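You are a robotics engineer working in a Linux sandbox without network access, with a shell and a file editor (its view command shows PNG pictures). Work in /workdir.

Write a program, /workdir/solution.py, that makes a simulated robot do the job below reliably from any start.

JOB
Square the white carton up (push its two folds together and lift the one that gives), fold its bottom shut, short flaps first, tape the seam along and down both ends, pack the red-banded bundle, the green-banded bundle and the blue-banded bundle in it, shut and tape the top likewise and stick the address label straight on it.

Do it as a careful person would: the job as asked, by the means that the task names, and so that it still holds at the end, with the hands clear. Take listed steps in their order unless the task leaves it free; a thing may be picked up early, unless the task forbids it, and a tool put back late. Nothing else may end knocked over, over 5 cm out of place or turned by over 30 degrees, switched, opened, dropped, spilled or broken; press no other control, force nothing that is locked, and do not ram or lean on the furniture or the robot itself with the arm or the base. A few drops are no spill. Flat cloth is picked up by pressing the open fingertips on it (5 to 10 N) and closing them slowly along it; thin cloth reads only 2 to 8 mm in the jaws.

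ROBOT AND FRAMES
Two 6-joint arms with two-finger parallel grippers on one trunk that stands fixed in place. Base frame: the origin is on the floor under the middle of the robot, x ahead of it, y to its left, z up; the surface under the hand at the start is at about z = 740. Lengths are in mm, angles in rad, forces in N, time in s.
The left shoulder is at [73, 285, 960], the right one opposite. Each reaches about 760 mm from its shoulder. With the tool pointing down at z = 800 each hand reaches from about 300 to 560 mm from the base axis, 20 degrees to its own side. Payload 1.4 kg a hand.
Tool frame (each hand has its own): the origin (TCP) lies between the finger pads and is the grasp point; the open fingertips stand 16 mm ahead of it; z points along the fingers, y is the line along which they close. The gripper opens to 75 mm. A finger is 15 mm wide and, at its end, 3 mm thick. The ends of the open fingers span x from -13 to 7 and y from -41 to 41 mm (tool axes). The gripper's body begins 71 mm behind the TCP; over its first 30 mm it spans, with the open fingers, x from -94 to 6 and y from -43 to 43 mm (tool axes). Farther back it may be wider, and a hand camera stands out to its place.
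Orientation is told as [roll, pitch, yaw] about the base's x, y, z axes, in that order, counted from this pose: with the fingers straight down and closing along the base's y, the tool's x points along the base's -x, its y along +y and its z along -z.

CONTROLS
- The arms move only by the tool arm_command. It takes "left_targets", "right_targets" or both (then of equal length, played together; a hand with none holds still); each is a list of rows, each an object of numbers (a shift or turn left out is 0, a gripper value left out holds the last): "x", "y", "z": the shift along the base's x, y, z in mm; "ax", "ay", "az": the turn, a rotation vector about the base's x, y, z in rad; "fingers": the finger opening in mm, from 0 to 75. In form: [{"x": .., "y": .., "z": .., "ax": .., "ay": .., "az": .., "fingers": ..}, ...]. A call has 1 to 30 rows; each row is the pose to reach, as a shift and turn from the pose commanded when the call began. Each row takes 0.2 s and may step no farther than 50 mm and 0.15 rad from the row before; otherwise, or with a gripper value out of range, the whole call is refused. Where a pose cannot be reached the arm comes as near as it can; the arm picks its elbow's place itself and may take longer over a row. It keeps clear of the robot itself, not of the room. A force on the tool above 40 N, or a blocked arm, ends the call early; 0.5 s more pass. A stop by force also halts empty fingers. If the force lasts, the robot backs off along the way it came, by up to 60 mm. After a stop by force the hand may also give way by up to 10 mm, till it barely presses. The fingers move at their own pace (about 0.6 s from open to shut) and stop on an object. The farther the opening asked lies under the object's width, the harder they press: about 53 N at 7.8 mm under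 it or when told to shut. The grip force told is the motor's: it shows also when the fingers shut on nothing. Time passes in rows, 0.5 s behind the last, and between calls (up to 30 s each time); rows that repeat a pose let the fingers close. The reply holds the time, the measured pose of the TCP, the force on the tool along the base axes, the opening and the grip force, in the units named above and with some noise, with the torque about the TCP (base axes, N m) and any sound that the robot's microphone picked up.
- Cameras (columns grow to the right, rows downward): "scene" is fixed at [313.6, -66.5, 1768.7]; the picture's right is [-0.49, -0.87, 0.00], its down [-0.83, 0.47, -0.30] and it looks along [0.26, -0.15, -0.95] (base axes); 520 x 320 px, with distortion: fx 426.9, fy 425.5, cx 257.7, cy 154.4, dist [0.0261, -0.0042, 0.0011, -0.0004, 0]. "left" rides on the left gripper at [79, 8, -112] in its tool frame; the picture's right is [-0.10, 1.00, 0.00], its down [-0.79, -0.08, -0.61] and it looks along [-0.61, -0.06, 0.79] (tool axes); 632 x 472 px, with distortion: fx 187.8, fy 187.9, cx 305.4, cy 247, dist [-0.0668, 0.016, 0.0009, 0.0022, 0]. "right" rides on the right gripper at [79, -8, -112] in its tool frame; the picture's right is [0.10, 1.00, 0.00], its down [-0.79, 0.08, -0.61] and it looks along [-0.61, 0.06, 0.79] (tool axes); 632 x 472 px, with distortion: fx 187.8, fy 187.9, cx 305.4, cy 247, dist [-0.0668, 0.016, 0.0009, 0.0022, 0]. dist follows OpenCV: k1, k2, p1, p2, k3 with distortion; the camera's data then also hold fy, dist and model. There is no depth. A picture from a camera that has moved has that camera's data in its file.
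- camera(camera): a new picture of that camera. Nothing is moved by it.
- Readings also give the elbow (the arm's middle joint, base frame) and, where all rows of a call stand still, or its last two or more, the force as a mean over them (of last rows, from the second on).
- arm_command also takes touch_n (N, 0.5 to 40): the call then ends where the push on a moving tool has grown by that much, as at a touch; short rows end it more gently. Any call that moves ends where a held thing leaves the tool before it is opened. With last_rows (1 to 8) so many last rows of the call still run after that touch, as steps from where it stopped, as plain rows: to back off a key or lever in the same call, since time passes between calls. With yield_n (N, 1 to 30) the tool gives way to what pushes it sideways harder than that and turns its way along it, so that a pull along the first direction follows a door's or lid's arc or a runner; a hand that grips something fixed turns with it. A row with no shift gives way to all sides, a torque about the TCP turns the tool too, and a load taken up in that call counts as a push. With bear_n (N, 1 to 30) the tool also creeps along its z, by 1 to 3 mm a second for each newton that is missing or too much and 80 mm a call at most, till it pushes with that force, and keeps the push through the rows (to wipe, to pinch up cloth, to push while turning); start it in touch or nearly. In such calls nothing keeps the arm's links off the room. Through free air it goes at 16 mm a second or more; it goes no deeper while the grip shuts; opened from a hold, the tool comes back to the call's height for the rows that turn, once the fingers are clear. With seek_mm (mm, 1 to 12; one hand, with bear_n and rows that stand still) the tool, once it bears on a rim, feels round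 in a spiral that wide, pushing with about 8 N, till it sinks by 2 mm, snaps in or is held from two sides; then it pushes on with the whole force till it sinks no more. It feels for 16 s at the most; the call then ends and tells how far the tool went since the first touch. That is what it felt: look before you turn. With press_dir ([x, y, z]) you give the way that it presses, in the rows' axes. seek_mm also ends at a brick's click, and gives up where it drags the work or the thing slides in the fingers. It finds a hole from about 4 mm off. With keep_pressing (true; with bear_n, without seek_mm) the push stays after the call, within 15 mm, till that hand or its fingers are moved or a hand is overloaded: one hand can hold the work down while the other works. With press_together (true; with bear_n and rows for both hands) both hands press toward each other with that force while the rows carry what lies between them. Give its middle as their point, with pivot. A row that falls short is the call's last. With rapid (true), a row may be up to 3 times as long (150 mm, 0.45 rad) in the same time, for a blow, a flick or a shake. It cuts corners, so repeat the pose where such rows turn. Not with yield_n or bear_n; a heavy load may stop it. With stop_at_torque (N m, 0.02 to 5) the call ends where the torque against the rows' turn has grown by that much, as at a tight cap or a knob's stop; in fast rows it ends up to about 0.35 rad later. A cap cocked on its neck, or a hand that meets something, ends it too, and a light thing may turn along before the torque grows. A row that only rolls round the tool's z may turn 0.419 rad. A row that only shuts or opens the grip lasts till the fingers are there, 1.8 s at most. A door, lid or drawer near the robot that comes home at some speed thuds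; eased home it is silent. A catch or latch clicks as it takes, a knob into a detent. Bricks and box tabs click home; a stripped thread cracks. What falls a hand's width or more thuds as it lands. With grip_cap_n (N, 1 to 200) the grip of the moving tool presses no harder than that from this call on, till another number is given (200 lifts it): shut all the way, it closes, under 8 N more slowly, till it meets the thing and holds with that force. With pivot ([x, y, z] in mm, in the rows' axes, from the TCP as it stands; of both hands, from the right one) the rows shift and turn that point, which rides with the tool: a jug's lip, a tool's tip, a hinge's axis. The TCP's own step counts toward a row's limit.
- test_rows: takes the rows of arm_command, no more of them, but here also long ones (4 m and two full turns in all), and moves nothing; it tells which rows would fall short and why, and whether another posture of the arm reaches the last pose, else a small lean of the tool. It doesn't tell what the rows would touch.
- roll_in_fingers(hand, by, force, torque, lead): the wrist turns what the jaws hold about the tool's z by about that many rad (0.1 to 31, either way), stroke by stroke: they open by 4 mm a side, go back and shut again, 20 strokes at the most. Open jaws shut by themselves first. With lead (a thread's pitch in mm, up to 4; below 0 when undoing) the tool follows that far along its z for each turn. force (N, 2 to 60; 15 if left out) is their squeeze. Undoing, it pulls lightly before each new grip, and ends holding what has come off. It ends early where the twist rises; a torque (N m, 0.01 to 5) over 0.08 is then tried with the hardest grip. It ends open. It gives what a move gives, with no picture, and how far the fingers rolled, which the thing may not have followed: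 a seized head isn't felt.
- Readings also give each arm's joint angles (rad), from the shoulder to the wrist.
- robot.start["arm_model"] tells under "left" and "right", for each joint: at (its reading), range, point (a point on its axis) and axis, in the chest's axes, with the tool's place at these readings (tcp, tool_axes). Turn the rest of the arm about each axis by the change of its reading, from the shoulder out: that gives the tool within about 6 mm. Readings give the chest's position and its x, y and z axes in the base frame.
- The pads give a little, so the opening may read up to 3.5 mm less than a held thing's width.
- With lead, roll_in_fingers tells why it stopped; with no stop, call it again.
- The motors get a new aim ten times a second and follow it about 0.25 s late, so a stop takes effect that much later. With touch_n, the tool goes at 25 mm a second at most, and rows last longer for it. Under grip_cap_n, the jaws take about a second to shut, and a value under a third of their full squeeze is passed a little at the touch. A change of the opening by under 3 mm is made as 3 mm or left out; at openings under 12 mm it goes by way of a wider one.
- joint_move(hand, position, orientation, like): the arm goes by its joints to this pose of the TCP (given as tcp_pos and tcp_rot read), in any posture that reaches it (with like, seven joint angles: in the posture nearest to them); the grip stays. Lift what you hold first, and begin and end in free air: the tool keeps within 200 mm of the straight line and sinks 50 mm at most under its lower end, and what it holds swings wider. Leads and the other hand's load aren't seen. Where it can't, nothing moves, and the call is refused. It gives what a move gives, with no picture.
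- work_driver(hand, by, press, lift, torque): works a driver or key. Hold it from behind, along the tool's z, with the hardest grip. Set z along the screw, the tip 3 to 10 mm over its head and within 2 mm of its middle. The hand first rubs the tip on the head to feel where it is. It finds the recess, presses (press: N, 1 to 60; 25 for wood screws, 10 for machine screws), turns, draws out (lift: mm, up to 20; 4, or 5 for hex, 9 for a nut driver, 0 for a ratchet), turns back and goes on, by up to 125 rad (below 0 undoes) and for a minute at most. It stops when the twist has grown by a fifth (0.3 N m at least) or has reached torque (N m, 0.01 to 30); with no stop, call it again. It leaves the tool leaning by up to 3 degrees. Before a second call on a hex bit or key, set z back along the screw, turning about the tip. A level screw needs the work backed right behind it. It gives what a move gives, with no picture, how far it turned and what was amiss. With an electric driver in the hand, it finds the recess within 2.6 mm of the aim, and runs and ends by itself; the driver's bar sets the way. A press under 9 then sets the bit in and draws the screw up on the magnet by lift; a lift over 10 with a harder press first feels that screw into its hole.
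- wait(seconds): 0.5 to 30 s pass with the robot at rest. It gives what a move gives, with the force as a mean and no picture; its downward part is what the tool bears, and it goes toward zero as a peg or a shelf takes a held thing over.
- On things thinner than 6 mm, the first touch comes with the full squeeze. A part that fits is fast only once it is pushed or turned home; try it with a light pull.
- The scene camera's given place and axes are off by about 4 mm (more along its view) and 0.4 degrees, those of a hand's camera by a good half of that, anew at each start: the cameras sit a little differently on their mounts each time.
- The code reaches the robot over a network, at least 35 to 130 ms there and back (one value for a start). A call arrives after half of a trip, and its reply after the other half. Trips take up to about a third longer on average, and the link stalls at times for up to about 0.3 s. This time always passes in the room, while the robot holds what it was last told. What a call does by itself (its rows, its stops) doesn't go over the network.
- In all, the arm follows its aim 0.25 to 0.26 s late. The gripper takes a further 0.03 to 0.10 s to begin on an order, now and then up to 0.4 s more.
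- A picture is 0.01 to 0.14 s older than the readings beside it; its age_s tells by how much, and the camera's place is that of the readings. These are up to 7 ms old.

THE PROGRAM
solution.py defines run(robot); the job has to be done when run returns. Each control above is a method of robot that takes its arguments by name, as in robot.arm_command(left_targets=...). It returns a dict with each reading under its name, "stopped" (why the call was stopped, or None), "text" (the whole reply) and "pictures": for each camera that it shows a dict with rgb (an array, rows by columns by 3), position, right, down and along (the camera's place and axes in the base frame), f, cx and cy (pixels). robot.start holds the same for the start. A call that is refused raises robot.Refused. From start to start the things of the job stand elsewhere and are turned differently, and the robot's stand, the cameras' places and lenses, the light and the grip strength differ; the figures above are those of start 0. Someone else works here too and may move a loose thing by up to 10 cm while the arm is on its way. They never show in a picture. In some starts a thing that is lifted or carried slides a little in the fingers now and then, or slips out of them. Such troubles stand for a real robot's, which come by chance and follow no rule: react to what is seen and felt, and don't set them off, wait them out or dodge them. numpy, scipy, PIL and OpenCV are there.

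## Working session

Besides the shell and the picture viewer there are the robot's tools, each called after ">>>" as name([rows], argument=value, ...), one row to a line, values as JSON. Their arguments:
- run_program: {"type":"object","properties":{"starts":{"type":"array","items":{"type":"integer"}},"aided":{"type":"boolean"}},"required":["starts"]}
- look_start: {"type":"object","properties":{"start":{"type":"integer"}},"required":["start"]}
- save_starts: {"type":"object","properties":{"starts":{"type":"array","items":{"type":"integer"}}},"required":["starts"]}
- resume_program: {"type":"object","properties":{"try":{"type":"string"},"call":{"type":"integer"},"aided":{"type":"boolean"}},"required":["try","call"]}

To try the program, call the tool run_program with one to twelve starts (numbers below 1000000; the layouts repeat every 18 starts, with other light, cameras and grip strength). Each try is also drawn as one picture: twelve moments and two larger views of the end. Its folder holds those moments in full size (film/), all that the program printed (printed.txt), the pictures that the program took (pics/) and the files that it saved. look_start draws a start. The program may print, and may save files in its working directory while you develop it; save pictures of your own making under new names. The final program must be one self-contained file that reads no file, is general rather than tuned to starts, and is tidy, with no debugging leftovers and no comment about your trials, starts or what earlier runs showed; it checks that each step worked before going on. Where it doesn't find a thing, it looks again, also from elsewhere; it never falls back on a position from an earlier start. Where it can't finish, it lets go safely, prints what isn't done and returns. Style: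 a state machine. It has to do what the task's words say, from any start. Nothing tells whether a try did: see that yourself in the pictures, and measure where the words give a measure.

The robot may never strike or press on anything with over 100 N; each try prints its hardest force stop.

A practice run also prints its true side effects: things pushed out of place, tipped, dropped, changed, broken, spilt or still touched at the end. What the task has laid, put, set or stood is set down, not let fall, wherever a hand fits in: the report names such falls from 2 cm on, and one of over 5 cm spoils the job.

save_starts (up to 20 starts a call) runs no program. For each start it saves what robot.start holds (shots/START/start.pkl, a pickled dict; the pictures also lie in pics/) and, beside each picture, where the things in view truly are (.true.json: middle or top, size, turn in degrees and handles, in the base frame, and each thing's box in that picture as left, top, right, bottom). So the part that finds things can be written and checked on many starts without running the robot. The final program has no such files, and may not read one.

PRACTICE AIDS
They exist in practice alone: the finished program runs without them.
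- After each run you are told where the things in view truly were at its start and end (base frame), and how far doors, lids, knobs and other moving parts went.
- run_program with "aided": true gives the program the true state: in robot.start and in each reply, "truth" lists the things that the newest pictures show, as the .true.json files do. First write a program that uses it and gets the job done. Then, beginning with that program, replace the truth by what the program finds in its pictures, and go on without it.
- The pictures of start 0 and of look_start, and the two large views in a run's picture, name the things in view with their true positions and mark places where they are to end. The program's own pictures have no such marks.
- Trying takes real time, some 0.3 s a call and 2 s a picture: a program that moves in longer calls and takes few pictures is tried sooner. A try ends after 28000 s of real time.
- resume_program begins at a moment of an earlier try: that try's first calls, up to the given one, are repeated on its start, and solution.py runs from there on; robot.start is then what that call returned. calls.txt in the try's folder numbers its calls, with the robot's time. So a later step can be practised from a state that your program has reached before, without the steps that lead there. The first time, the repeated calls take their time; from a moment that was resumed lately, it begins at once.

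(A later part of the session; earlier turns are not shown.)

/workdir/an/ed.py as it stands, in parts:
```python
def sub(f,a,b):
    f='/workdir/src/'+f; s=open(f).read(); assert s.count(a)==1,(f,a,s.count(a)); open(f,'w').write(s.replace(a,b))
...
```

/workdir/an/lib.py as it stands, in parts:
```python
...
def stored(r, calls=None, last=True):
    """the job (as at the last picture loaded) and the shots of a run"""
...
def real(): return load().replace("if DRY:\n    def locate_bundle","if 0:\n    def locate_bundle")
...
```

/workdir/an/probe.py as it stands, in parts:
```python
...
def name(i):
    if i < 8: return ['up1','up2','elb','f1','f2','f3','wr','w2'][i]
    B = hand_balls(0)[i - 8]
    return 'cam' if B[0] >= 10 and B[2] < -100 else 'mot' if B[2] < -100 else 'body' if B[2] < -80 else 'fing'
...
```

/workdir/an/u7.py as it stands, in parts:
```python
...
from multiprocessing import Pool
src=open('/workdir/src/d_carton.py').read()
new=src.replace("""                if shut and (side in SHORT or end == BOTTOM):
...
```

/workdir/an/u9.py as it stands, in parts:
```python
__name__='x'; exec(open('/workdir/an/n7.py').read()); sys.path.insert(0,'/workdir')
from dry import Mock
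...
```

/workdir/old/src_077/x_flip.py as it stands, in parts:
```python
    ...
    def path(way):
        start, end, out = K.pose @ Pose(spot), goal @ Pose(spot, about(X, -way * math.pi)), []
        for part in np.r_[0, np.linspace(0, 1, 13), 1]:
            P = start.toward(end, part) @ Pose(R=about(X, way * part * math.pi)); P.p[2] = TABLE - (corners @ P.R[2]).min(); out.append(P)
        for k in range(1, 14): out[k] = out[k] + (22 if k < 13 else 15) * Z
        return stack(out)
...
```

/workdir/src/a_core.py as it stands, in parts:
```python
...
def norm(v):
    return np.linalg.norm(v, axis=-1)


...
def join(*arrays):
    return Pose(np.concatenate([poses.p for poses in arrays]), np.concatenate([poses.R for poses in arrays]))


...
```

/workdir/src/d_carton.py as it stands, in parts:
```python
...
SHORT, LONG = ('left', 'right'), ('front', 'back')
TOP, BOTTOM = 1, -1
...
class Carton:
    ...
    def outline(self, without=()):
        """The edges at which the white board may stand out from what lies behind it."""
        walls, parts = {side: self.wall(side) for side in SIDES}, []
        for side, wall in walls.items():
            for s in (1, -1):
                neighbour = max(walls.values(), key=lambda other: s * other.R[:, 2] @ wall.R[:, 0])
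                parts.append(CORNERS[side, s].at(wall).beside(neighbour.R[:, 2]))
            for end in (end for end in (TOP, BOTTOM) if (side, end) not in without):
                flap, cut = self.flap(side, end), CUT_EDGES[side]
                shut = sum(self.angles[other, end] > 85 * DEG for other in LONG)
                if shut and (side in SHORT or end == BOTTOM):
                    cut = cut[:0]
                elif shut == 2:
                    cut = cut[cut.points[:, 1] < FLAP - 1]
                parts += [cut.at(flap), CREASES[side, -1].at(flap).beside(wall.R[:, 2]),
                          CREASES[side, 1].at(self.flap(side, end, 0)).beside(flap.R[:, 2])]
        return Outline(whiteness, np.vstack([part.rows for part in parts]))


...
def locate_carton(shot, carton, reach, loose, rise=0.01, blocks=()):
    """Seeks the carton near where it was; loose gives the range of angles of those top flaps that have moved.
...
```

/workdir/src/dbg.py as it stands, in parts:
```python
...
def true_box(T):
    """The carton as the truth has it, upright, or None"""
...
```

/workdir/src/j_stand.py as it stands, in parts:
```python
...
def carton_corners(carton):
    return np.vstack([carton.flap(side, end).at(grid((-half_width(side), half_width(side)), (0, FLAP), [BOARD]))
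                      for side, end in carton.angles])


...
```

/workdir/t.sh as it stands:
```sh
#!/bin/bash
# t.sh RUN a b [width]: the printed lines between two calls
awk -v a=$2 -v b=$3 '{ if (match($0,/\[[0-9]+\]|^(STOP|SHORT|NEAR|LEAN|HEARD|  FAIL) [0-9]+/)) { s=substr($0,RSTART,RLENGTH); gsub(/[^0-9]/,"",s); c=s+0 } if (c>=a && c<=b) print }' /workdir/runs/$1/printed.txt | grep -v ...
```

```bash
cd /workdir; for d in runs/120_start*; do echo "$d $(grep '| label' $d/printed.txt | tail -1 | sed 's/|.*| label/ label/; s/  */ /g')  $(grep -c 'reach_label' $d/printed.txt)"; done; cat src/o_label.py
```

```text
runs/120_start144  [746] label 1.0 [ -0.57 -28.38 3.8 ] 90.34315137226675 label [ 0. -30. 2.] 0 0  2
runs/120_start146   0
runs/120_start147   0
runs/120_start148  [739] label 0.7361111111111112 [ 1.87 -35.99 2.46] -89.17232338205898 label [ 3. -37. 2.] 0 0  2
runs/120_start149  [908] label 1.0 [ -1.03 -30.61 1.45] -89.5136751566895 label [ -1. -32. 2.] 0 0  1
runs/120_start150  [750] label 0.8472222222222222 [ 4.58 -34.9 1.5 ] -89.67515469663415 label [ 6. -35. 2.] 1 0  1
runs/120_start151  [761] label 1.0 [ 0.86 -26.35 2.09] -89.1825986996034 label [ 1. -28. 3.] 1 0  2
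runs/120_start152   0
runs/120_start156  [735] label 0.8055555555555556 [ 1.21 29.73 2.5 ] 88.37561564565432 label [ 2. 31. 2.] -2 0  2
runs/120_start157  [833] label 1.0 [ 1.4 -30.17 1.85] -90.1227812966571 label [ 2. -32. 2.] -1 0  1
runs/120_start158  [840] label 1.0 [ 0.27 -33.39 2.3 ] -90.27862581443918 label [ 2. -35. 2.] 0 0  1
runs/120_start161  [832] label 0.8055555555555556 [ -8.47 -30.63 5.09] 90.39676192691327 label [ -6. -31. 2.] 0 0  2


# ---------------------------------------------------------------- the label

def curl(angle, line=-19):
    """Tips the label's far end down about one of the lines where it bends most."""
    return Pose(line * Y, about(X, -np.asarray(angle) * DEG)) @ Pose(-line * Y)


def label_holds():
    """Tool poses, in the label's frame, that pinch its free end from ahead or from a side."""
    headings, spins = grid(span(90, 15) * DEG, (0, math.pi)).T
    aside = np.sin(headings)[:, None]
    return placed(23 * aside * X - (43 + 3 * np.abs(aside)) * Y, about(Z, headings) @ axes(Y, y=Z) @ about(Z, spins),
                  TIP - 3 * X)


LABEL_HOLDS = label_holds()
LABEL_PLACES = stack([Pose([0, y, BOARD], about(Z, yaw * DEG)) for y, yaw in grid((-31, 31), (-90, 90))])    # on the lid
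LABEL_BALLS = np.insert(grid(span(32, 32), span(51, 34), (0, -22)), 3, 9, 1)
THIRDS = np.digitize(LABEL.points[:, 1], (-19, 19))
DROOPING = LABEL[THIRDS == 0] + LABEL[THIRDS == 1].at(curl(14)) + LABEL[THIRDS == 2].at(curl(14) @ curl(4, 19))


def taking_path(hold, angle):
    """The tool, in the label's frame: looking at it, before it, round its free end, and having drawn it off."""
    grip, ahead = curl(angle) @ hold + -24 * math.sin(angle * DEG) * Z, hold.R[..., 2]
    return stack([grip + (55 * Z - 45 * ahead), grip + -35 * ahead, grip, grip + [0, -45, 75], grip + [0, -55, 110]])


def laying_path(hold, angle):
    """The tool, in the frame of the label's place: sinking so that its far edge stays put, and drawn back."""
    down = curl(angle) @ hold
    return stack([down + [0, y, z] for y, z in ((18, 64), (18, 43), (8, 30), (2, 15), (0, 4))]
                 + [down + (8 * Z - 45 * hold.R[..., 2])])


def plan_taking(job, arm, poses):
    """For each of some poses of the carton and each hold: the best score of taking the label, and its angle."""
    angles = np.array([15, 5, 25])
    paths = job.label @ stack([taking_path(LABEL_HOLDS, angle) for angle in angles])
    score = job.rate(arm, paths, opening=30, touching=True, ignore=('arm', 'carton', 'label sheet'))
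    centres, radii = arm.balls(arm.reach(paths)[0], 30)
    room = np.array([(Block(pose, 2 * (HALF + BOARD)).distance(centres) - radii).min(-1) for pose in poses])
    score = np.minimum(np.minimum(score, room / 25).min(2), 0.8) - np.abs(angles - 14)[:, None] / 300
    return score.max(1), angles[score.argmax(1)]


def plan_laying(job, arm, poses, holds):
    """For each of some poses of the carton and each hold: the best score of laying the label, its place and angle."""
    own, ways = job.carton.at(Pose()), grid(range(len(LABEL_PLACES.p)), (25, 19, 32))
    paths = stack([own.lid @ LABEL_PLACES[int(k)] @ laying_path(holds, angle)[[0, -2, -1]] for k, angle in ways])
    tools = poses[:, None, None, None] @ paths
    score = job.rate(arm, tools, opening=12, load=NO_LOAD, ignore=('arm', 'carton'))
    helper = job.other(arm).base    # the other hand is to press just ahead of these fingers
    barred = np.maximum(norm(tools.at(70 * Z) - helper) - 620, 0) / 400
    barred += 0.5 * np.maximum((tools.R[..., 2] * unit(tools.p - helper)).sum(-1) - 0.3, 0)
    score = (np.minimum(np.minimum(score, hand_room(own, paths, 12) / 6), 0.8) - barred).min(2)
    score -= np.abs(ways[:, 1:] - 25) / 300
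    return score.max(1), ways[score.argmax(1)]


def plan_label(job, poses):
    """For each of some poses of the carton: the best score of labelling it, the arm, its hold and angle."""
    plans = []
    for arm in job.arms:
        taking, angles = plan_taking(job, arm, poses)
        scores = np.minimum(taking, plan_laying(job, arm, poses, LABEL_HOLDS)[0]) - np.abs(LABEL_HOLDS.p[:, 0]) / 400
        plans.append([(score.max(), arm, LABEL_HOLDS[score.argmax()], angle[score.argmax()])
                      for score, angle in zip(scores, angles)])
    return [max(pair, key=lambda plan: plan[0]) for pair in zip(*plans)]


def find_label(job):
    """Looks for the label where it was last, and then all over the table."""
    shot = job.look_from(job.right, job.label.at(LABEL.points[::3]), (200, 330), 0.65)
    pose = locate_label([shot], job.label, 125) or locate_label(overview(job), job.label, (300, 360))
    if not pose:
        raise Failed('the label is not on its feeder')
    job.note_label(pose)


def choose_slide(job):
    """The carton's path and the tools' poses for sliding it to where it is best labelled; None if it may stay."""
    now = plan_label(job, stack([job.carton.pose]))[0][0]
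    if now > 0.5:
        return None
    changes = grid(np.arange(-200, 1, 40), np.arange(-200, 51, 50), (-50, -25, 0, 25))
    slides = [(change, *plan_slide(job, slid(job.carton.pose, change))) for change in changes]
    slides = [slide for slide in slides if slide[1] > 0.15] or slides[:1]
    goals = stack([path[-1] for _, _, path, _ in slides])
    later = np.min([[plan[0] for plan in plan_label(job, slid(goals, (off, 0, 0)))] for off in (0, 15)], 0)
    scores = [min(score, ease + 0.35) - norm(change * [1, 1, 3]) / 1500 for score, (change, ease, *_) in zip(later, slides)]
    best = int(np.argmax(scores))
    job.trace('slide', round(now, 2), len(slides), slides[best][:2], later[best])
    return slides[best][2:] if scores[best] > now + 0.1 and slides[best][1] > 0.15 else None


def reach_label(job):
    """Slides the carton aside, if it is in the way of fetching the label or the hand would not get round to it."""
    job.rest(job.left)
    find_label(job)
    find_carton(job)
    slide = choose_slide(job)
    if not slide:
        return take_label
    carry_between(job, *slide)
    return reach_label


def take_label(job):
    """Pinches the label's free end and draws it off the feeder."""
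    score, arm, hold, angle = plan_label(job, stack([job.carton.pose]))[0]
    job.trace(score, arm.name, hold.p, hold.R[:, 1], angle)
    if score < 0:
        raise Failed('no hand gets the label to the carton')
    path = taking_path(hold, angle)
    job.rest(job.other(arm))
    job.travel(arm, job.label @ path[0], 30, margin=12)
    pose, part = locate([job.shot(arm)], LABEL, job.label, 24, 8, 6, rise=6)
    if part < 0.45:
        raise Failed('the label is not where it was')
    job.move(arm, pose @ path[1], speed=80)
    job.settle(arm, 1)
    job.move(arm, pose @ path[2], speed=40)
    if norm(lag(arm)) > 9 or job.grip(arm, 0) > 1.5:
        job.grip(arm, 30)
        job.move(arm, pose @ path[1], speed=40)
        raise Failed('the fingers do not get round the label')
    job.follow({arm: [Step(pose @ one) for one in path[3:]]}, 50)
    job.forget('label sheet')
    job.label_hold = arm, hold
    return stick_label


def pressing_poses(job, arm, spots):
    """The score of pressing on some spots with the shut fingertips, and the tool's poses there."""
    turns = TURNS[TURNS[:, 2, 2] < -0.55]
    poses = placed(spots[:, None], turns, TIP)
    score = job.rate(arm, join(poses, poses + 30 * Z), opening=0, touching=True).min(0)
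    best = (np.minimum(score, 0.6) - 0.4 * turns[:, 2, 2]).argmax()
    return score[best], poses[:, best]


def aim_label(job, arm, hold):
    """Holds the label over its place, by what the other hand sees. Gives that place and the way down to it."""
    number, angle = plan_laying(job, arm, stack([job.carton.pose]), stack([hold]))[1][0, 0]
    place, eye = LABEL_PLACES[int(number)], job.other(arm)
    arm.hold(hold, LABEL_BALLS)
    job.travel(arm, job.carton.lid @ place @ laying_path(hold, angle)[0], margin=10, pace=0.7)
    arm.hold()
    points, last = (arm.aim.pose @ hold.inverse()).at(DROOPING.points[::3]), None
    for attempt in range(5):
        job.settle(arm, 1)
        shot = job.shot(eye) if last else job.look_from(eye, points, (150, 240), 0.85, attempt > 0)
        carton, seen = sight_carton(job, shot, 30, rise=4), locate_held(shot, DROOPING, hold, 4, arm)
        job.trace('aim', carton is not None, seen and (seen.p - hold.p, turn_of(seen.R @ hold.R.T) / DEG))
        if carton and seen:
            hold, last = seen, carton.lid @ place @ laying_path(seen, angle)
            shift, turned = arm.true_pose().gap(last[0])
            if shift < 4 and turned < 2.5 * DEG:
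                return carton.lid @ place, last
            job.move(arm, last[0], speed=60)
        else:
            last = None
    raise Failed('the label is not to be seen in the hand')


def stick_label(job):
    """Lays the label on the lid; the other hand holds it there while the fingers come away from its glue."""
    arm, hold = job.label_hold
    helper = job.other(arm)
    place, path = aim_label(job, arm, hold)
    with suppress(Failed):
        job.follow({arm: [Step(pose) for pose in path[:-1]]}, 40)
        job.settle(arm, 5, 1)
        score, (press,) = pressing_poses(job, helper, place.at([[0, 26, 0]]))
        job.trace('laid', score, press.R[:, 2])
        if score > 0:
            job.travel(helper, press + 35 * Z, 0, margin=8)
            job.follow({helper: [Step(press), Step(press, -8 * Z)]}, 50)
    job.grip(arm, 12)
    job.label_hold, job.label_place = None, job.carton.lid.inverse() @ place
    job.move(arm, path[-1], speed=30)
    job.trace('released')
    job.follow({helper: [Step(helper.aim.pose), Step(helper.aim.pose + 50 * Z)]}, 80)
    return press_label


def review_label(job):
    """Finds out whether the label is on the carton already, still on its feeder, or in the hand."""
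    if job.label_place:
        return press_label
    shot = job.look_from(job.other(job.label_hold[0]), job.label.at(LABEL.points[::3]), (200, 380), 0.55)
    if not locate_label([shot], job.label, 30):
        return stick_label
    job.label_hold = None
    return reach_label


def see_label(job, arm):
    """The label's pose on the lid."""
    for attempt in range(3):
        place = job.carton.lid @ job.label_place
        shot = job.look_from(arm, place.at(LABEL.points[::3]), (170, 260), 0.85, attempt > 0)
        carton = sight_carton(job, shot, 30, rise=4)
        if carton:
            pose, part = locate([shot], LABEL, carton.lid @ job.label_place, 18, 12, 4)
            job.trace('label', part, (carton.lid.inverse() @ pose).p, yaw_of(carton.lid.inverse() @ pose) / DEG)
            if part > 0.4:
                return carton.lid.inverse() @ pose
    raise Failed('the label is not to be seen on the carton')


def press_label(job):
    """Presses the label on all over, and sees that it lies straight and wholly on the lid."""
    spots = grid((-25, 0, 25), (40, 0, -40), [0])
    arm = max(job.arms, key=lambda one: one.reach(placed((job.carton.lid @ job.label_place).p, READ_UPRIGHT, TIP))[1])
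    job.rest(job.other(arm))
    label = see_label(job, arm)
    poses = pressing_poses(job, arm, (job.carton.lid @ label).at(spots))[1]
    job.travel(arm, poses[0] + 30 * Z, 0, margin=10)
    for pose in poses:
        job.follow({arm: [Step(pose + 25 * Z), Step(pose), *[Step(pose, -10 * Z)] * 3, Step(pose), Step(pose + 25 * Z)]}, 80)
    label = see_label(job, arm)
    job.rest(arm)
    if abs(label.R[0, 0]) > math.sin(6 * DEG) or (np.abs(label.at(LABEL.points)[:, :2]) > HALF[:2] + BOARD + 1).any():
        print('The label is stuck on, but it does not lie straight on the lid.')
    return None
```

```bash
cd /workdir; ./t.sh 120_start161 740 830 190 | head -50
```

```text
[744] -> return_gun t=1492 real=3486
 locate 746 0.99 (10 -4 1.8) z-0
[746] -> reach_label t=0 real=3491
 locate 749 1.00 (-4 2 -0.3) z-0
 find_carton (-2 0 1 y0.1 s0 0 0 -0 0)
 [754] slide -0.46 52 (array([-120., -100., -25.]), np.float64(0.8380993314629517)) 0.6445887041303243 | [ 469. -194. 792.] yaw -85 th 90 L90 R90 F90 B90 | l1,2,-1 r1,-2,-0
 [760] 0 0 | [ 469. -194. 792.] yaw -85 th 90 L90 R90 F90 B90 | l-1,-2,-1 r1,-0,-2
 [761] 0 3 | [ 469. -195. 792.] yaw -85 th 90 L90 R90 F90 B90 | l4,-3,2 r0,-1,-1
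 [762] 0 8.0 | [ 469. -195. 792.] yaw -85 th 90 L90 R90 F90 B90 | l-1,-1,2 r1,2,0
 [763] 2 8.0 | [ 461. -274. 792.] yaw -103 th 90 L90 R90 F90 B90 | l-1,4,5 r-2,-1,-2
 [764] 3 8.0 | [ 435. -320. 792.] yaw -106 th 90 L90 R90 F90 B90 | l-1,3,2 r-1,6,0
 [765] 3 0 | [ 435. -320. 792.] yaw -106 th 90 L90 R90 F90 B90 | l-2,2,1 r1,3,-1
 [766] 3 0 | [ 435. -320. 792.] yaw -106 th 90 L90 R90 F90 B90 | l0,-4,-7 r-1,2,2
[766] -> reach_label t=1543 real=3560
 locate 769 1.00 (-4 3 -0.2) z-0
 find_carton (-1 0 1 y0.1 s0 0 0 -0 0)
 [779] slide 0.48 39 (array([-40., 50., 0.]), np.float64(1.0)) 0.566232447611846 | [ 435. -320. 792.] yaw -106 th 90 L90 R90 F90 B90 | l-1,1,-1 r1,-1,0
[779] -> take_label t=0 real=3607
 [779] 0.4773604947588011 right [ -3. -59. 0.] [0. 0. 1.] 5 | [ 435. -320. 792.] yaw -106 th 90 L90 R90 F90 B90 | l-1,1,-1 r1,-1,0
 locate 782 1.00 (-2 3 0.7) z-3
[787] -> stick_label t=1604 real=3626
 FAIL 790 Failed the left arm finds no place to look from at: stick_label:3022 < aim_label:3004 < look_from:1326 < viewpoints:1321
stick_label: the left arm finds no place to look from
[790] -> review_label t=1613 real=3636
 locate 792 0.19 (374 103 76.9) z-76
[792] -> stick_label t=0 real=3640
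 FAIL 793 Failed the left arm finds no place to look from at: stick_label:3022 < aim_label:3004 < look_from:1326 < viewpoints:1321
stick_label: the left arm finds no place to look from
[793] -> review_label t=1618 real=3641
 locate 795 0.21 (375 107 77.1) z-76
[795] -> stick_label t=0 real=3644
 [798] aim True (array([ 5.58, -3.66, 0.51]), array([-0.15, 0.02, 1.62])) | [ 435. -320. 792.] yaw -106 th 90 L90 R90 F90 B90 | l-1,1,2 r-0,-1,0 | label [-11. -33. 48.] -1 44
 [803] aim True (array([ 0.29, -1.12, -0.05]), array([-0.21, 0.12, -0.11])) | [ 435. -320. 792.] yaw -106 th 90 L90 R90 F90 B90 | l-1,1,3 r1,-0,-2 | label [-12. -33. 50.] 0 45
 [806] aim True (array([-0.25, 0.87, -0.1 ]), array([-0.16, 0.04, -0.09])) | [ 435. -320. 792.] yaw -106 th 90 L90 R90 F90 B90 | l-1,1,3 r0,-1,-0 | label [ -8. -32. 53.] 0 45
 [811] aim True (array([-0.2 , 1.08, 0.52]), array([-0.13, -0. , 0.3 ])) | [ 435. -320. 792.] yaw -106 th 90 L90 R90 F90 B90 | l-1,1,3 r-1,-0,1 | label [-11. -32. 54.] 0 45
 [812] laid 1.0 [ 0.53 -0.44 -0.73] | [ 435. -320. 792.] yaw -106 th 90 L90 R90 F90 B90 | l-1,1,3 r-2,1,3 | label [-10. -31. 18.] 0 15
 [816] released | [ 435. -320. 792.] yaw -106 th 90 L90 R90 F90 B90 | l1,-3,1 r-2,1,2 | label [ -6. -31. 9.] 0 13
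[817] -> press_label t=1655 real=3680
 locate 820 0.79 (-0 -0 0.5) z7
 [820] label 0.7916666666666666 [ -4.81 -29.42 5.09] 90.29086128373122 | [ 435. -320. 792.] yaw -106 th 90 L90 R90 F90 B90 | l-1,2,-0 r0,-2,-2 | label [ -6. -31. 2.] 0 0
 locate 832 0.81 (1 1 0.5) z7
```

```bash
cd /workdir; cp -r src src_120; cat an/ed.py; grep -n "viewpoints" src/[a-w]_*.py; cat src/m_flip.py src/n_pack.py
```

```text
def sub(f,a,b):
    f='/workdir/src/'+f; s=open(f).read(); assert s.count(a)==1,(f,a,s.count(a)); open(f,'w').write(s.replace(a,b))
def between(f,a,b,new):
    f='/workdir/src/'+f; s=open(f).read(); i=s.index(a); j=s.index(b,i) if b else len(s); open(f,'w').write(s[:i]+new+s[j:])
src/f_job.py:93:    def viewpoints(self, arm, points, distances, slant, side=Z, count=15000):
src/f_job.py:110:        poses, fitness, part = self.viewpoints(arm, points, distances, slant, side, round(1200 / min(1 - slant, 0.2)))
src/g_survey.py:75:    poses, _, part = job.viewpoints(arm, job.flat.at(FLAT.points[::8]), (200, 430), 0.45)


# ---------------------------------------------------------------- turning the carton over

SPREAD, SQUEEZE = 54.0, 8.0


def rolling_path(carton, goal, angle):
    """The carton's poses as it is lifted, rolled about its length by an angle, and set down at a goal."""
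    corners, end = carton_corners(carton.at(Pose())), goal @ Pose(R=about(X, -angle))
    parts = np.r_[0, np.linspace(0, 1, round(abs(angle) / (15 * DEG)) + 1), 1]
    poses = stack([carton.pose.toward(end, part) @ Pose(R=about(X, part * angle)) for part in parts])
    low = poses.at(corners)[..., 2].min(-1)
    lagging = np.minimum(low, (poses @ Pose(R=about(X, -0.16 * angle * parts))).at(corners)[..., 2].min(-1))
    return poses + (TABLE - np.r_[low[0], lagging[1:-1] - 20, low[-1]])[:, None] * Z


def plan_roll(job, carton, goal, angle):
    """The score of a roll, the carton's path, and the poses of both tools along it.

    The spread left fingertips bear on the left wall and turn it; the right ones serve as a pivot.
    """
    path, own, ease = rolling_path(carton, goal, angle), carton.at(Pose()), dict(ignore=('arm', 'carton'))
    height, leans, options = own.balls()[:, 2].mean() / 2, span(30, 7.5) * DEG, []
    for roll in np.arange(0, 360, 15) * DEG:
        turns = about(Z, roll) @ READ_UPRIGHT @ about(Y, leans)
        grips = own.wall('left') @ placed([0, height, BOARD] + 9 * np.abs(np.sin(leans))[:, None] * Z, turns, TIP - 3 * X)
        scores = job.rate(job.left, path[:, None] @ grips, opening=SPREAD, **ease) - np.abs(leans) / 3
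        if scores.max(1).min() > 0:
            chosen, score = job.sequence(scores, grips.R, 2.0)
            options.append((score, path @ grips[chosen]))
    if not options:
        return -9, path, None
    score, left = max(options, key=lambda option: option[0])
    along = path.R[len(path.p) // 2, :, 0]
    turns = TURNS[TURNS[:, :, 2] @ along < -0.75]
    right = placed((path @ own.wall('right')).at([0, height, BOARD + 2])[:, None], turns, TIP)
    scores = np.minimum(job.rate(job.right, right, opening=0, **ease),
                        hand_room(own, Pose(10 * X) @ path.inverse()[:, None] @ right, 0) / 8).min(0)
    apart_from = right[[0, -1]] + 22 * path.R[[0, -1], None, :, 0]
    scores = np.minimum(scores, job.rate(job.right, apart_from, opening=0, **ease).min(0) + 0.25)
    best = (scores - 2 * np.maximum(0.87 + turns[:, :, 2] @ along, 0)).argmax()
    room = min((thing.distance(path.at(own.balls()[:, :3])).min() for name, thing in job.things.items()
                if not name.startswith('carton')))
    return min(score, scores[best], room / 25), path, {job.left: left, job.right: right[:, best]}


def carry_between(job, path, tools, fingers=(SPREAD, SPREAD)):
    """Squeezes the carton between both hands, takes it along a path, and lets go."""
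    inward = {arm: arm.side * path.R[:, :, 0] for arm in tools}
    for arm in (job.right, job.left):
        job.travel(arm, tools[arm][0] + -22 * inward[arm][0], fingers[job.arms.index(arm)])
        job.settle(arm, 2)

    def hold(stages, force, gap=0, down=0):
        job.follow({arm: [Step(tools[arm][k] + -gap * inward[arm][k], force * inward[arm][k] - down * Z)
                          for k in stages] for arm in tools}, 70 if len(stages) > 1 else 40)
        job.trace(stages[-1], force)
        return norm(job.left.true_pose().at(TIP) - job.right.true_pose().at(TIP))

    hold([0], 0, 2)
    hold([0], 3)
    for arm in tools:
        tools[arm] += np.clip(lag(arm) @ inward[arm][0], -10, 10) * inward[arm]
    width, last = hold([0], SQUEEZE), len(path.p) - 1
    for stage in range(1, last, 2):
        job.note_carton(job.carton.at(path[stage]))
        if hold([stage, min(stage + 1, last - 1)], SQUEEZE) < width - 25:
            hold([min(stage + 1, last - 1)], 0, 22)
            raise Failed('the carton has slipped from between the hands')
    hold([last], SQUEEZE, down=1)
    hold([last], 0)
    hold([last], 0, 24)
    job.note_carton(job.carton.at(path[last]))


def roll_carton(job, goal, angles):
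    """Takes the carton between both hands, rolls it over about its length and sets it down near a goal."""
    plans = []
    for change in grid((0, -20, -40, -60, -85), (0, 25), [0]):
        if max((plan[0] for plan in plans), default=0) < 0.45:
            plans += [plan_roll(job, job.carton, slid(goal, change), angle) for angle in angles]
    score, path, tools = max(plans, key=lambda plan: plan[0])
    job.trace('roll', np.round([plan[0] for plan in plans], 2), goal.p, path.p[-1])
    if score < 0.05:
        raise Failed('the hands cannot turn the carton over here')
    carry_between(job, path, tools, (SPREAD, 0))


def plan_slide(job, goal):
    """The score of sliding the shut carton between both hands to a goal, its path, and the poses of both tools."""
    own, tools = job.carton.at(Pose()), {}
    path = stack([job.carton.pose.toward(goal, part) for part in np.linspace(0, 1, 4)])
    scores = [job.table_room(path[1:].at(grid(span(113, 38), span(78, 39), (-45, 0, 50))), ('carton',), 45).min() / 20]
    leans, spins, tilts = grid(np.arange(10, 81, 14), (0, 180), span(30, 15)).T * DEG
    for arm, side in zip(job.arms, SHORT) if scores[0] > 0 else ():
        wall, out = own.wall(side), SIDES[side]
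        grips = placed(wall.at([0, 8, 12]), wall.R @ about(Z, tilts) @ about(X, leans) @ axes(-Y, y=X) @ about(Z, spins), TIP)
        gaps = hand_room(own, grips, SPREAD)
        grips += -gaps[:, None] * out
        poses = join(path[:, None] @ grips, path[[0, -1], None] @ (grips + 35 * out))
        score = np.minimum(job.rate(arm, poses, opening=SPREAD, ignore=('arm', 'carton')).min(0), gaps + 2)
        best = (np.minimum(score, 0.8) - np.abs(tilts) / 3 - np.abs(leans - 0.7) / 10).argmax()
        tools[arm] = path @ grips[best]
        scores.append(score[best])
    return min(scores), path, tools


def turn_over(job):
    """Stands the carton on its taped bottom."""
    job.rest(job.left)
    goal = work_place(job, ON_BOTTOM) @ Pose(R=about(X, 0 if job.carton.taped else math.pi))
    up = job.carton.pose.R[2] * goal.R[2, 2]
    roll_carton(job, goal, (math.pi, -math.pi) if up[2] < -0.5 else [-math.pi / 2 * np.sign(up[1])])
    return review_carton


def review_carton(job):
    """Sees which side the carton has come to rest on; the less it has rolled since it was last known, the likelier."""
    job.rest(job.left)
    shots = [job.look_from(job.right, carton_corners(job.carton), (260, 380), 0.75, afresh) for afresh in (False, True)]
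    options, lean = [], wrap(4 * math.atan2(*job.carton.pose.R[2, 1:])) / 4
    for yaw, quarters in grid([0] if job.seams else (0, -60, 60), range(4 if job.seams else 2)):
        rolled = wrap(quarters * math.pi / 2 - lean)
        guess = job.carton.at(slid(job.carton.pose, (0, 0, yaw)) @ Pose(R=about(X, rolled)))
        guess = guess.at(guess.pose + (TABLE - carton_corners(guess)[:, 2].min()) * Z)
        fits = sorted((locate_carton(shot, guess, 130, {}) for shot in shots), key=lambda one: -one[1])
        options.append((fits[0][1] + fits[1][1] - 0.06 * rolled ** 2 - 0.15 * abs(yaw) / 60, fits[0][0]))
    carton = max(options, key=lambda option: option[0])[1]
    job.trace('review', np.round([option[0] for option in options], 2))
    upright = abs(carton.pose.R[2, 2]) > 0.5
    job.note_carton(carton.righted() if upright else carton)
    if job.seams and not (upright and job.carton.taped):
        return turn_over
    return line_up if upright else stand_up


# ---------------------------------------------------------------- packing

FLOOR = Pose((2 * BOARD - HALF[2]) * Z, about(Z, math.pi))      # in the carton's frame, x to its left
PACKING = dict(zip(BANDS, ([(40, 186, 16), (42, 150, 12), (48, 100, 9), (54, 45, 8), (53, 8, 8)],
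                           [(-40, 186, 16), (-42, 150, 13), (-48, 100, 12), (-55, 42, 12), (-50, 9, 12)],
                           [(0, 186, 16), (0, 150, 12), (0, 100, 8), (0, 39, 6)])))     # x, z and roll, from the top


def packing_path(colour):
    """A bundle's poses on its way into the carton: to the left end, to the right end, or on top of those two."""
    return stack([FLOOR @ Pose([x, -8, z], about(X, -roll * DEG)) for x, z, roll in PACKING[colour]])


def pack(job):
    """Lays the next bundle in the carton."""
    arm, colour = job.right, next(colour for colour in BANDS if colour not in job.packed)
    bundles, grips = packing_path(colour), PACK_GRIPS[colour]
    if 'bundle ' + colour not in job.things:
        if is_packed(job, colour):
            return line_up
        find_bundle(job, colour)
    scores = grip_scores(job, arm, colour, job.bundles[colour], grips)
    job.trace(colour, scores)
    if scores.max() < 0.1:
        bring_on(job, [colour])
        return pack
    pick_bundle(job, arm, colour, grips[scores.argmax()], grips[0])
    carry_bundle(job, arm, job.carton.pose @ bundles[0] @ grips[0] + 28 * Z, 28)
    job.see_hold(arm, BANDS[colour], grips[0], BUNDLE_BALLS, (24, 15))
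    slide = arm.grasp.p - grips[0].p
    sight = unit(grips[0].at(arm.mount.p) - BUNDLE * Z)     # along this line the picture tells little
    slide -= sight * (sight @ slide)
    arm.hold(grips[0] + slide, BUNDLE_BALLS, 0.8)
    if norm(slide) > 8:
        raise Failed(f'the {colour}-banded bundle has slid in the fingers')
    carton = sight_carton(job, job.shot(arm), 9, rise=4)
    if not carton:
        raise Failed('the carton is not where it was')
    path = carton.pose @ bundles @ grips[0]
    job.move(arm, path[0])
    job.settle(arm, 2)
    for stage in range(1, len(path.p)):
        job.move(arm, path[stage], speed=60)
        job.trace(stage)
        if lag(arm)[2] > 12:
            job.follow({arm: [Step(pose) for pose in path[stage - 1::-1]]}, 80)
            raise Failed(f'the {colour}-banded bundle does not go in')
    job.grip(arm, 66)
    job.follow({arm: [Step(pose) for pose in path[-2::-1]]}, 80)
    if not is_packed(job, colour):
        raise Failed(f'the {colour}-banded bundle does not lie in the carton')
    return pack if len(job.packed) < len(BANDS) else line_up


def is_packed(job, colour):
    """Sees and notes whether a bundle lies in its place in the carton, low enough for the flaps to shut."""
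    for number in range(3):
        carton = glance(job, job.right)
        place = carton.pose @ Pose(packing_path(colour).p[-1] - 7 * Z)
        shot = job.look_from(job.right, place.at(FOOT), slant=0.9, afresh=True) if number else job.shot(job.right)
        found = locate_bundle([shot], colour, place, 30, rise=10)
        job.trace('in', found and carton.pose.local(found.p))
        if found and found.p[2] + BUNDLE[2] < carton.lid.p[2]:
            job.packed.append(colour)
            break
    return colour in job.packed
```

```bash
cd /workdir; python3 - <<'E'
import sys; sys.path.insert(0,'/workdir/an')
from ed import *
sub('d_carton.py',"""                if shut and (side in SHORT or end == BOTTOM):
                    cut = cut[:0]
""","""                if shut and (side in SHORT or end == BOTTOM):
                    cut = cut[(cut.points[:, 2] > 0) & (cut.out[:, 1] > 0) & (shut == 1)]
""")
E
cat > an/u10.py <<'E'
exec(open('/workdir/an/lib.py').read()); exec(real())
import re,time
from multiprocessing import Pool
def one(a):
    r,c,bias,st=a; job,(s,)=stored(r,[c]); K=job.carton; T=true_box(s.truth)
    if T is None: return None
    others=[t for n,t in job.things.items() if not n.startswith(('carton','wall'))]
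    def e(F):
        A,B=carton_corners(F)-bias,carton_corners(T); return '%3.0f'%norm(A[:,None]-B).min(1).mean()
    out=f"{r[-3:]}:{c}{s.arm.name[0]} {st:10s} {e(K)}"
    for reach in (30,55):
        F,p=locate_carton(s,K,reach,{},4,others); out+=f" | {e(F)} {p:.2f}"
    return out
jobs=[]
for d in sorted(glob.glob('/workdir/runs/120_*')+glob.glob('/workdir/runs/118_*')):
    txt=open(d+'/printed.txt').read()
    if 'find_carton' not in txt: continue
    bias=np.r_[np.median([[float(a),float(b)] for a,b in re.findall(r'find_carton \((\S+) (\S+)',txt)],0),0]
    for m in re.finditer(r'sight_carton (\d+). None\n(?!   sight_carton|   find_carton|  FAIL)',txt):
        jobs.append((os.path.basename(d),int(m[1]),bias,re.findall(r'-> (\w+)',txt[:m.start()])[-1]))
with Pool(2) as p: print('\n'.join(x for x in p.map(one,jobs) if x))
E
OMP_NUM_THREADS=1 OPENBLAS_NUM_THREADS=1 python3 an/u10.py 2>&1 | tail -70 | paste - -
```

```text
128:209l spread       4 |  12 0.00 |  18 0.00	128:580l fold_long    3 |  14 0.31 |  26 0.00
130:507l fold_short   3 |   6 0.37 |   5 0.66	130:543l spread       3 |   8 0.22 |  13 0.00
134:197l line_up      3 |   7 0.28 |   6 0.54	134:218l line_up      9 |  24 0.00 |   7 0.38
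134:242r spread       3 |  16 0.32 |   9 0.51	135:430l line_up      3 |   6 0.00 |  37 0.18
135:603r fold_long    5 |   5 0.25 |  26 0.42	136:231r spread       4 |  11 0.26 |  30 0.15
136:430l line_up      2 |  24 0.20 |  31 0.21	138:201l line_up      2 |  12 0.00 |  35 0.41
138:620l fold_long   37 |  40 0.00 |  43 0.00	139:197l line_up      3 |   7 0.00 |  20 0.43
139:526l fold_short   5 |  13 0.27 |  17 0.30	140:268l line_up      2 |   3 0.37 |   4 0.62
140:319l fold_long    6 |   6 0.34 |   6 0.33	141:430l line_up      3 |  23 0.15 |  36 0.18
141:465r pack         3 |  17 0.27 |  19 0.30	141:514l fold_short   2 |  18 0.36 |  16 0.21
142:631l fold_long    2 |   9 0.71 |   8 0.68	144:173r stand_up     9 |  18 0.15 |  36 0.44
144:193l line_up      2 |   4 0.00 |  19 0.43	144:565r fold_long    4 |   9 0.38 |   8 0.43
144:590l fold_long    2 |   7 0.31 |   7 0.32	146:242r fold_long   21 |   9 0.34 |   9 0.35
146:264l fold_long    3 |   6 0.34 |   5 0.36	147:390l fold_long    4 |  20 0.17 |  22 0.15
147:651l fold_long    3 |   4 0.29 |   4 0.37	149:643l fold_long    9 |  10 0.31 |   5 0.30
150:518l line_up      2 |   9 0.31 |   8 0.00	151:225l line_up      2 |   9 0.32 |  19 0.33
151:275l fold_long    3 |   3 0.53 |   3 0.53	152:187r stand_up    28 |  28 0.23 |  43 0.53
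157:196l line_up      2 |   6 0.00 |  10 0.58	157:222r spread       3 |   5 0.28 |  10 0.36
157:236l line_up      7 |  18 0.15 |  17 0.39	157:514l line_up      2 |   3 0.30 |  12 0.33
157:694l fold_long    3 |   3 0.72 |   3 0.72	158:262l line_up      2 |  25 0.00 |  17 0.51
158:287r spread       2 |   9 0.28 |   9 0.28	158:347l line_up      2 |  14 0.18 |  41 0.32
158:693l fold_long    6 |   6 0.35 |   9 0.44	161:168r stand_up    13 |  14 0.29 |   8 0.54
161:210l line_up      2 |   7 0.00 |   3 0.66	161:281l line_up      3 |   5 0.37 |  44 0.33
161:586r fold_short   2 |  25 0.13 |  23 0.09	
```

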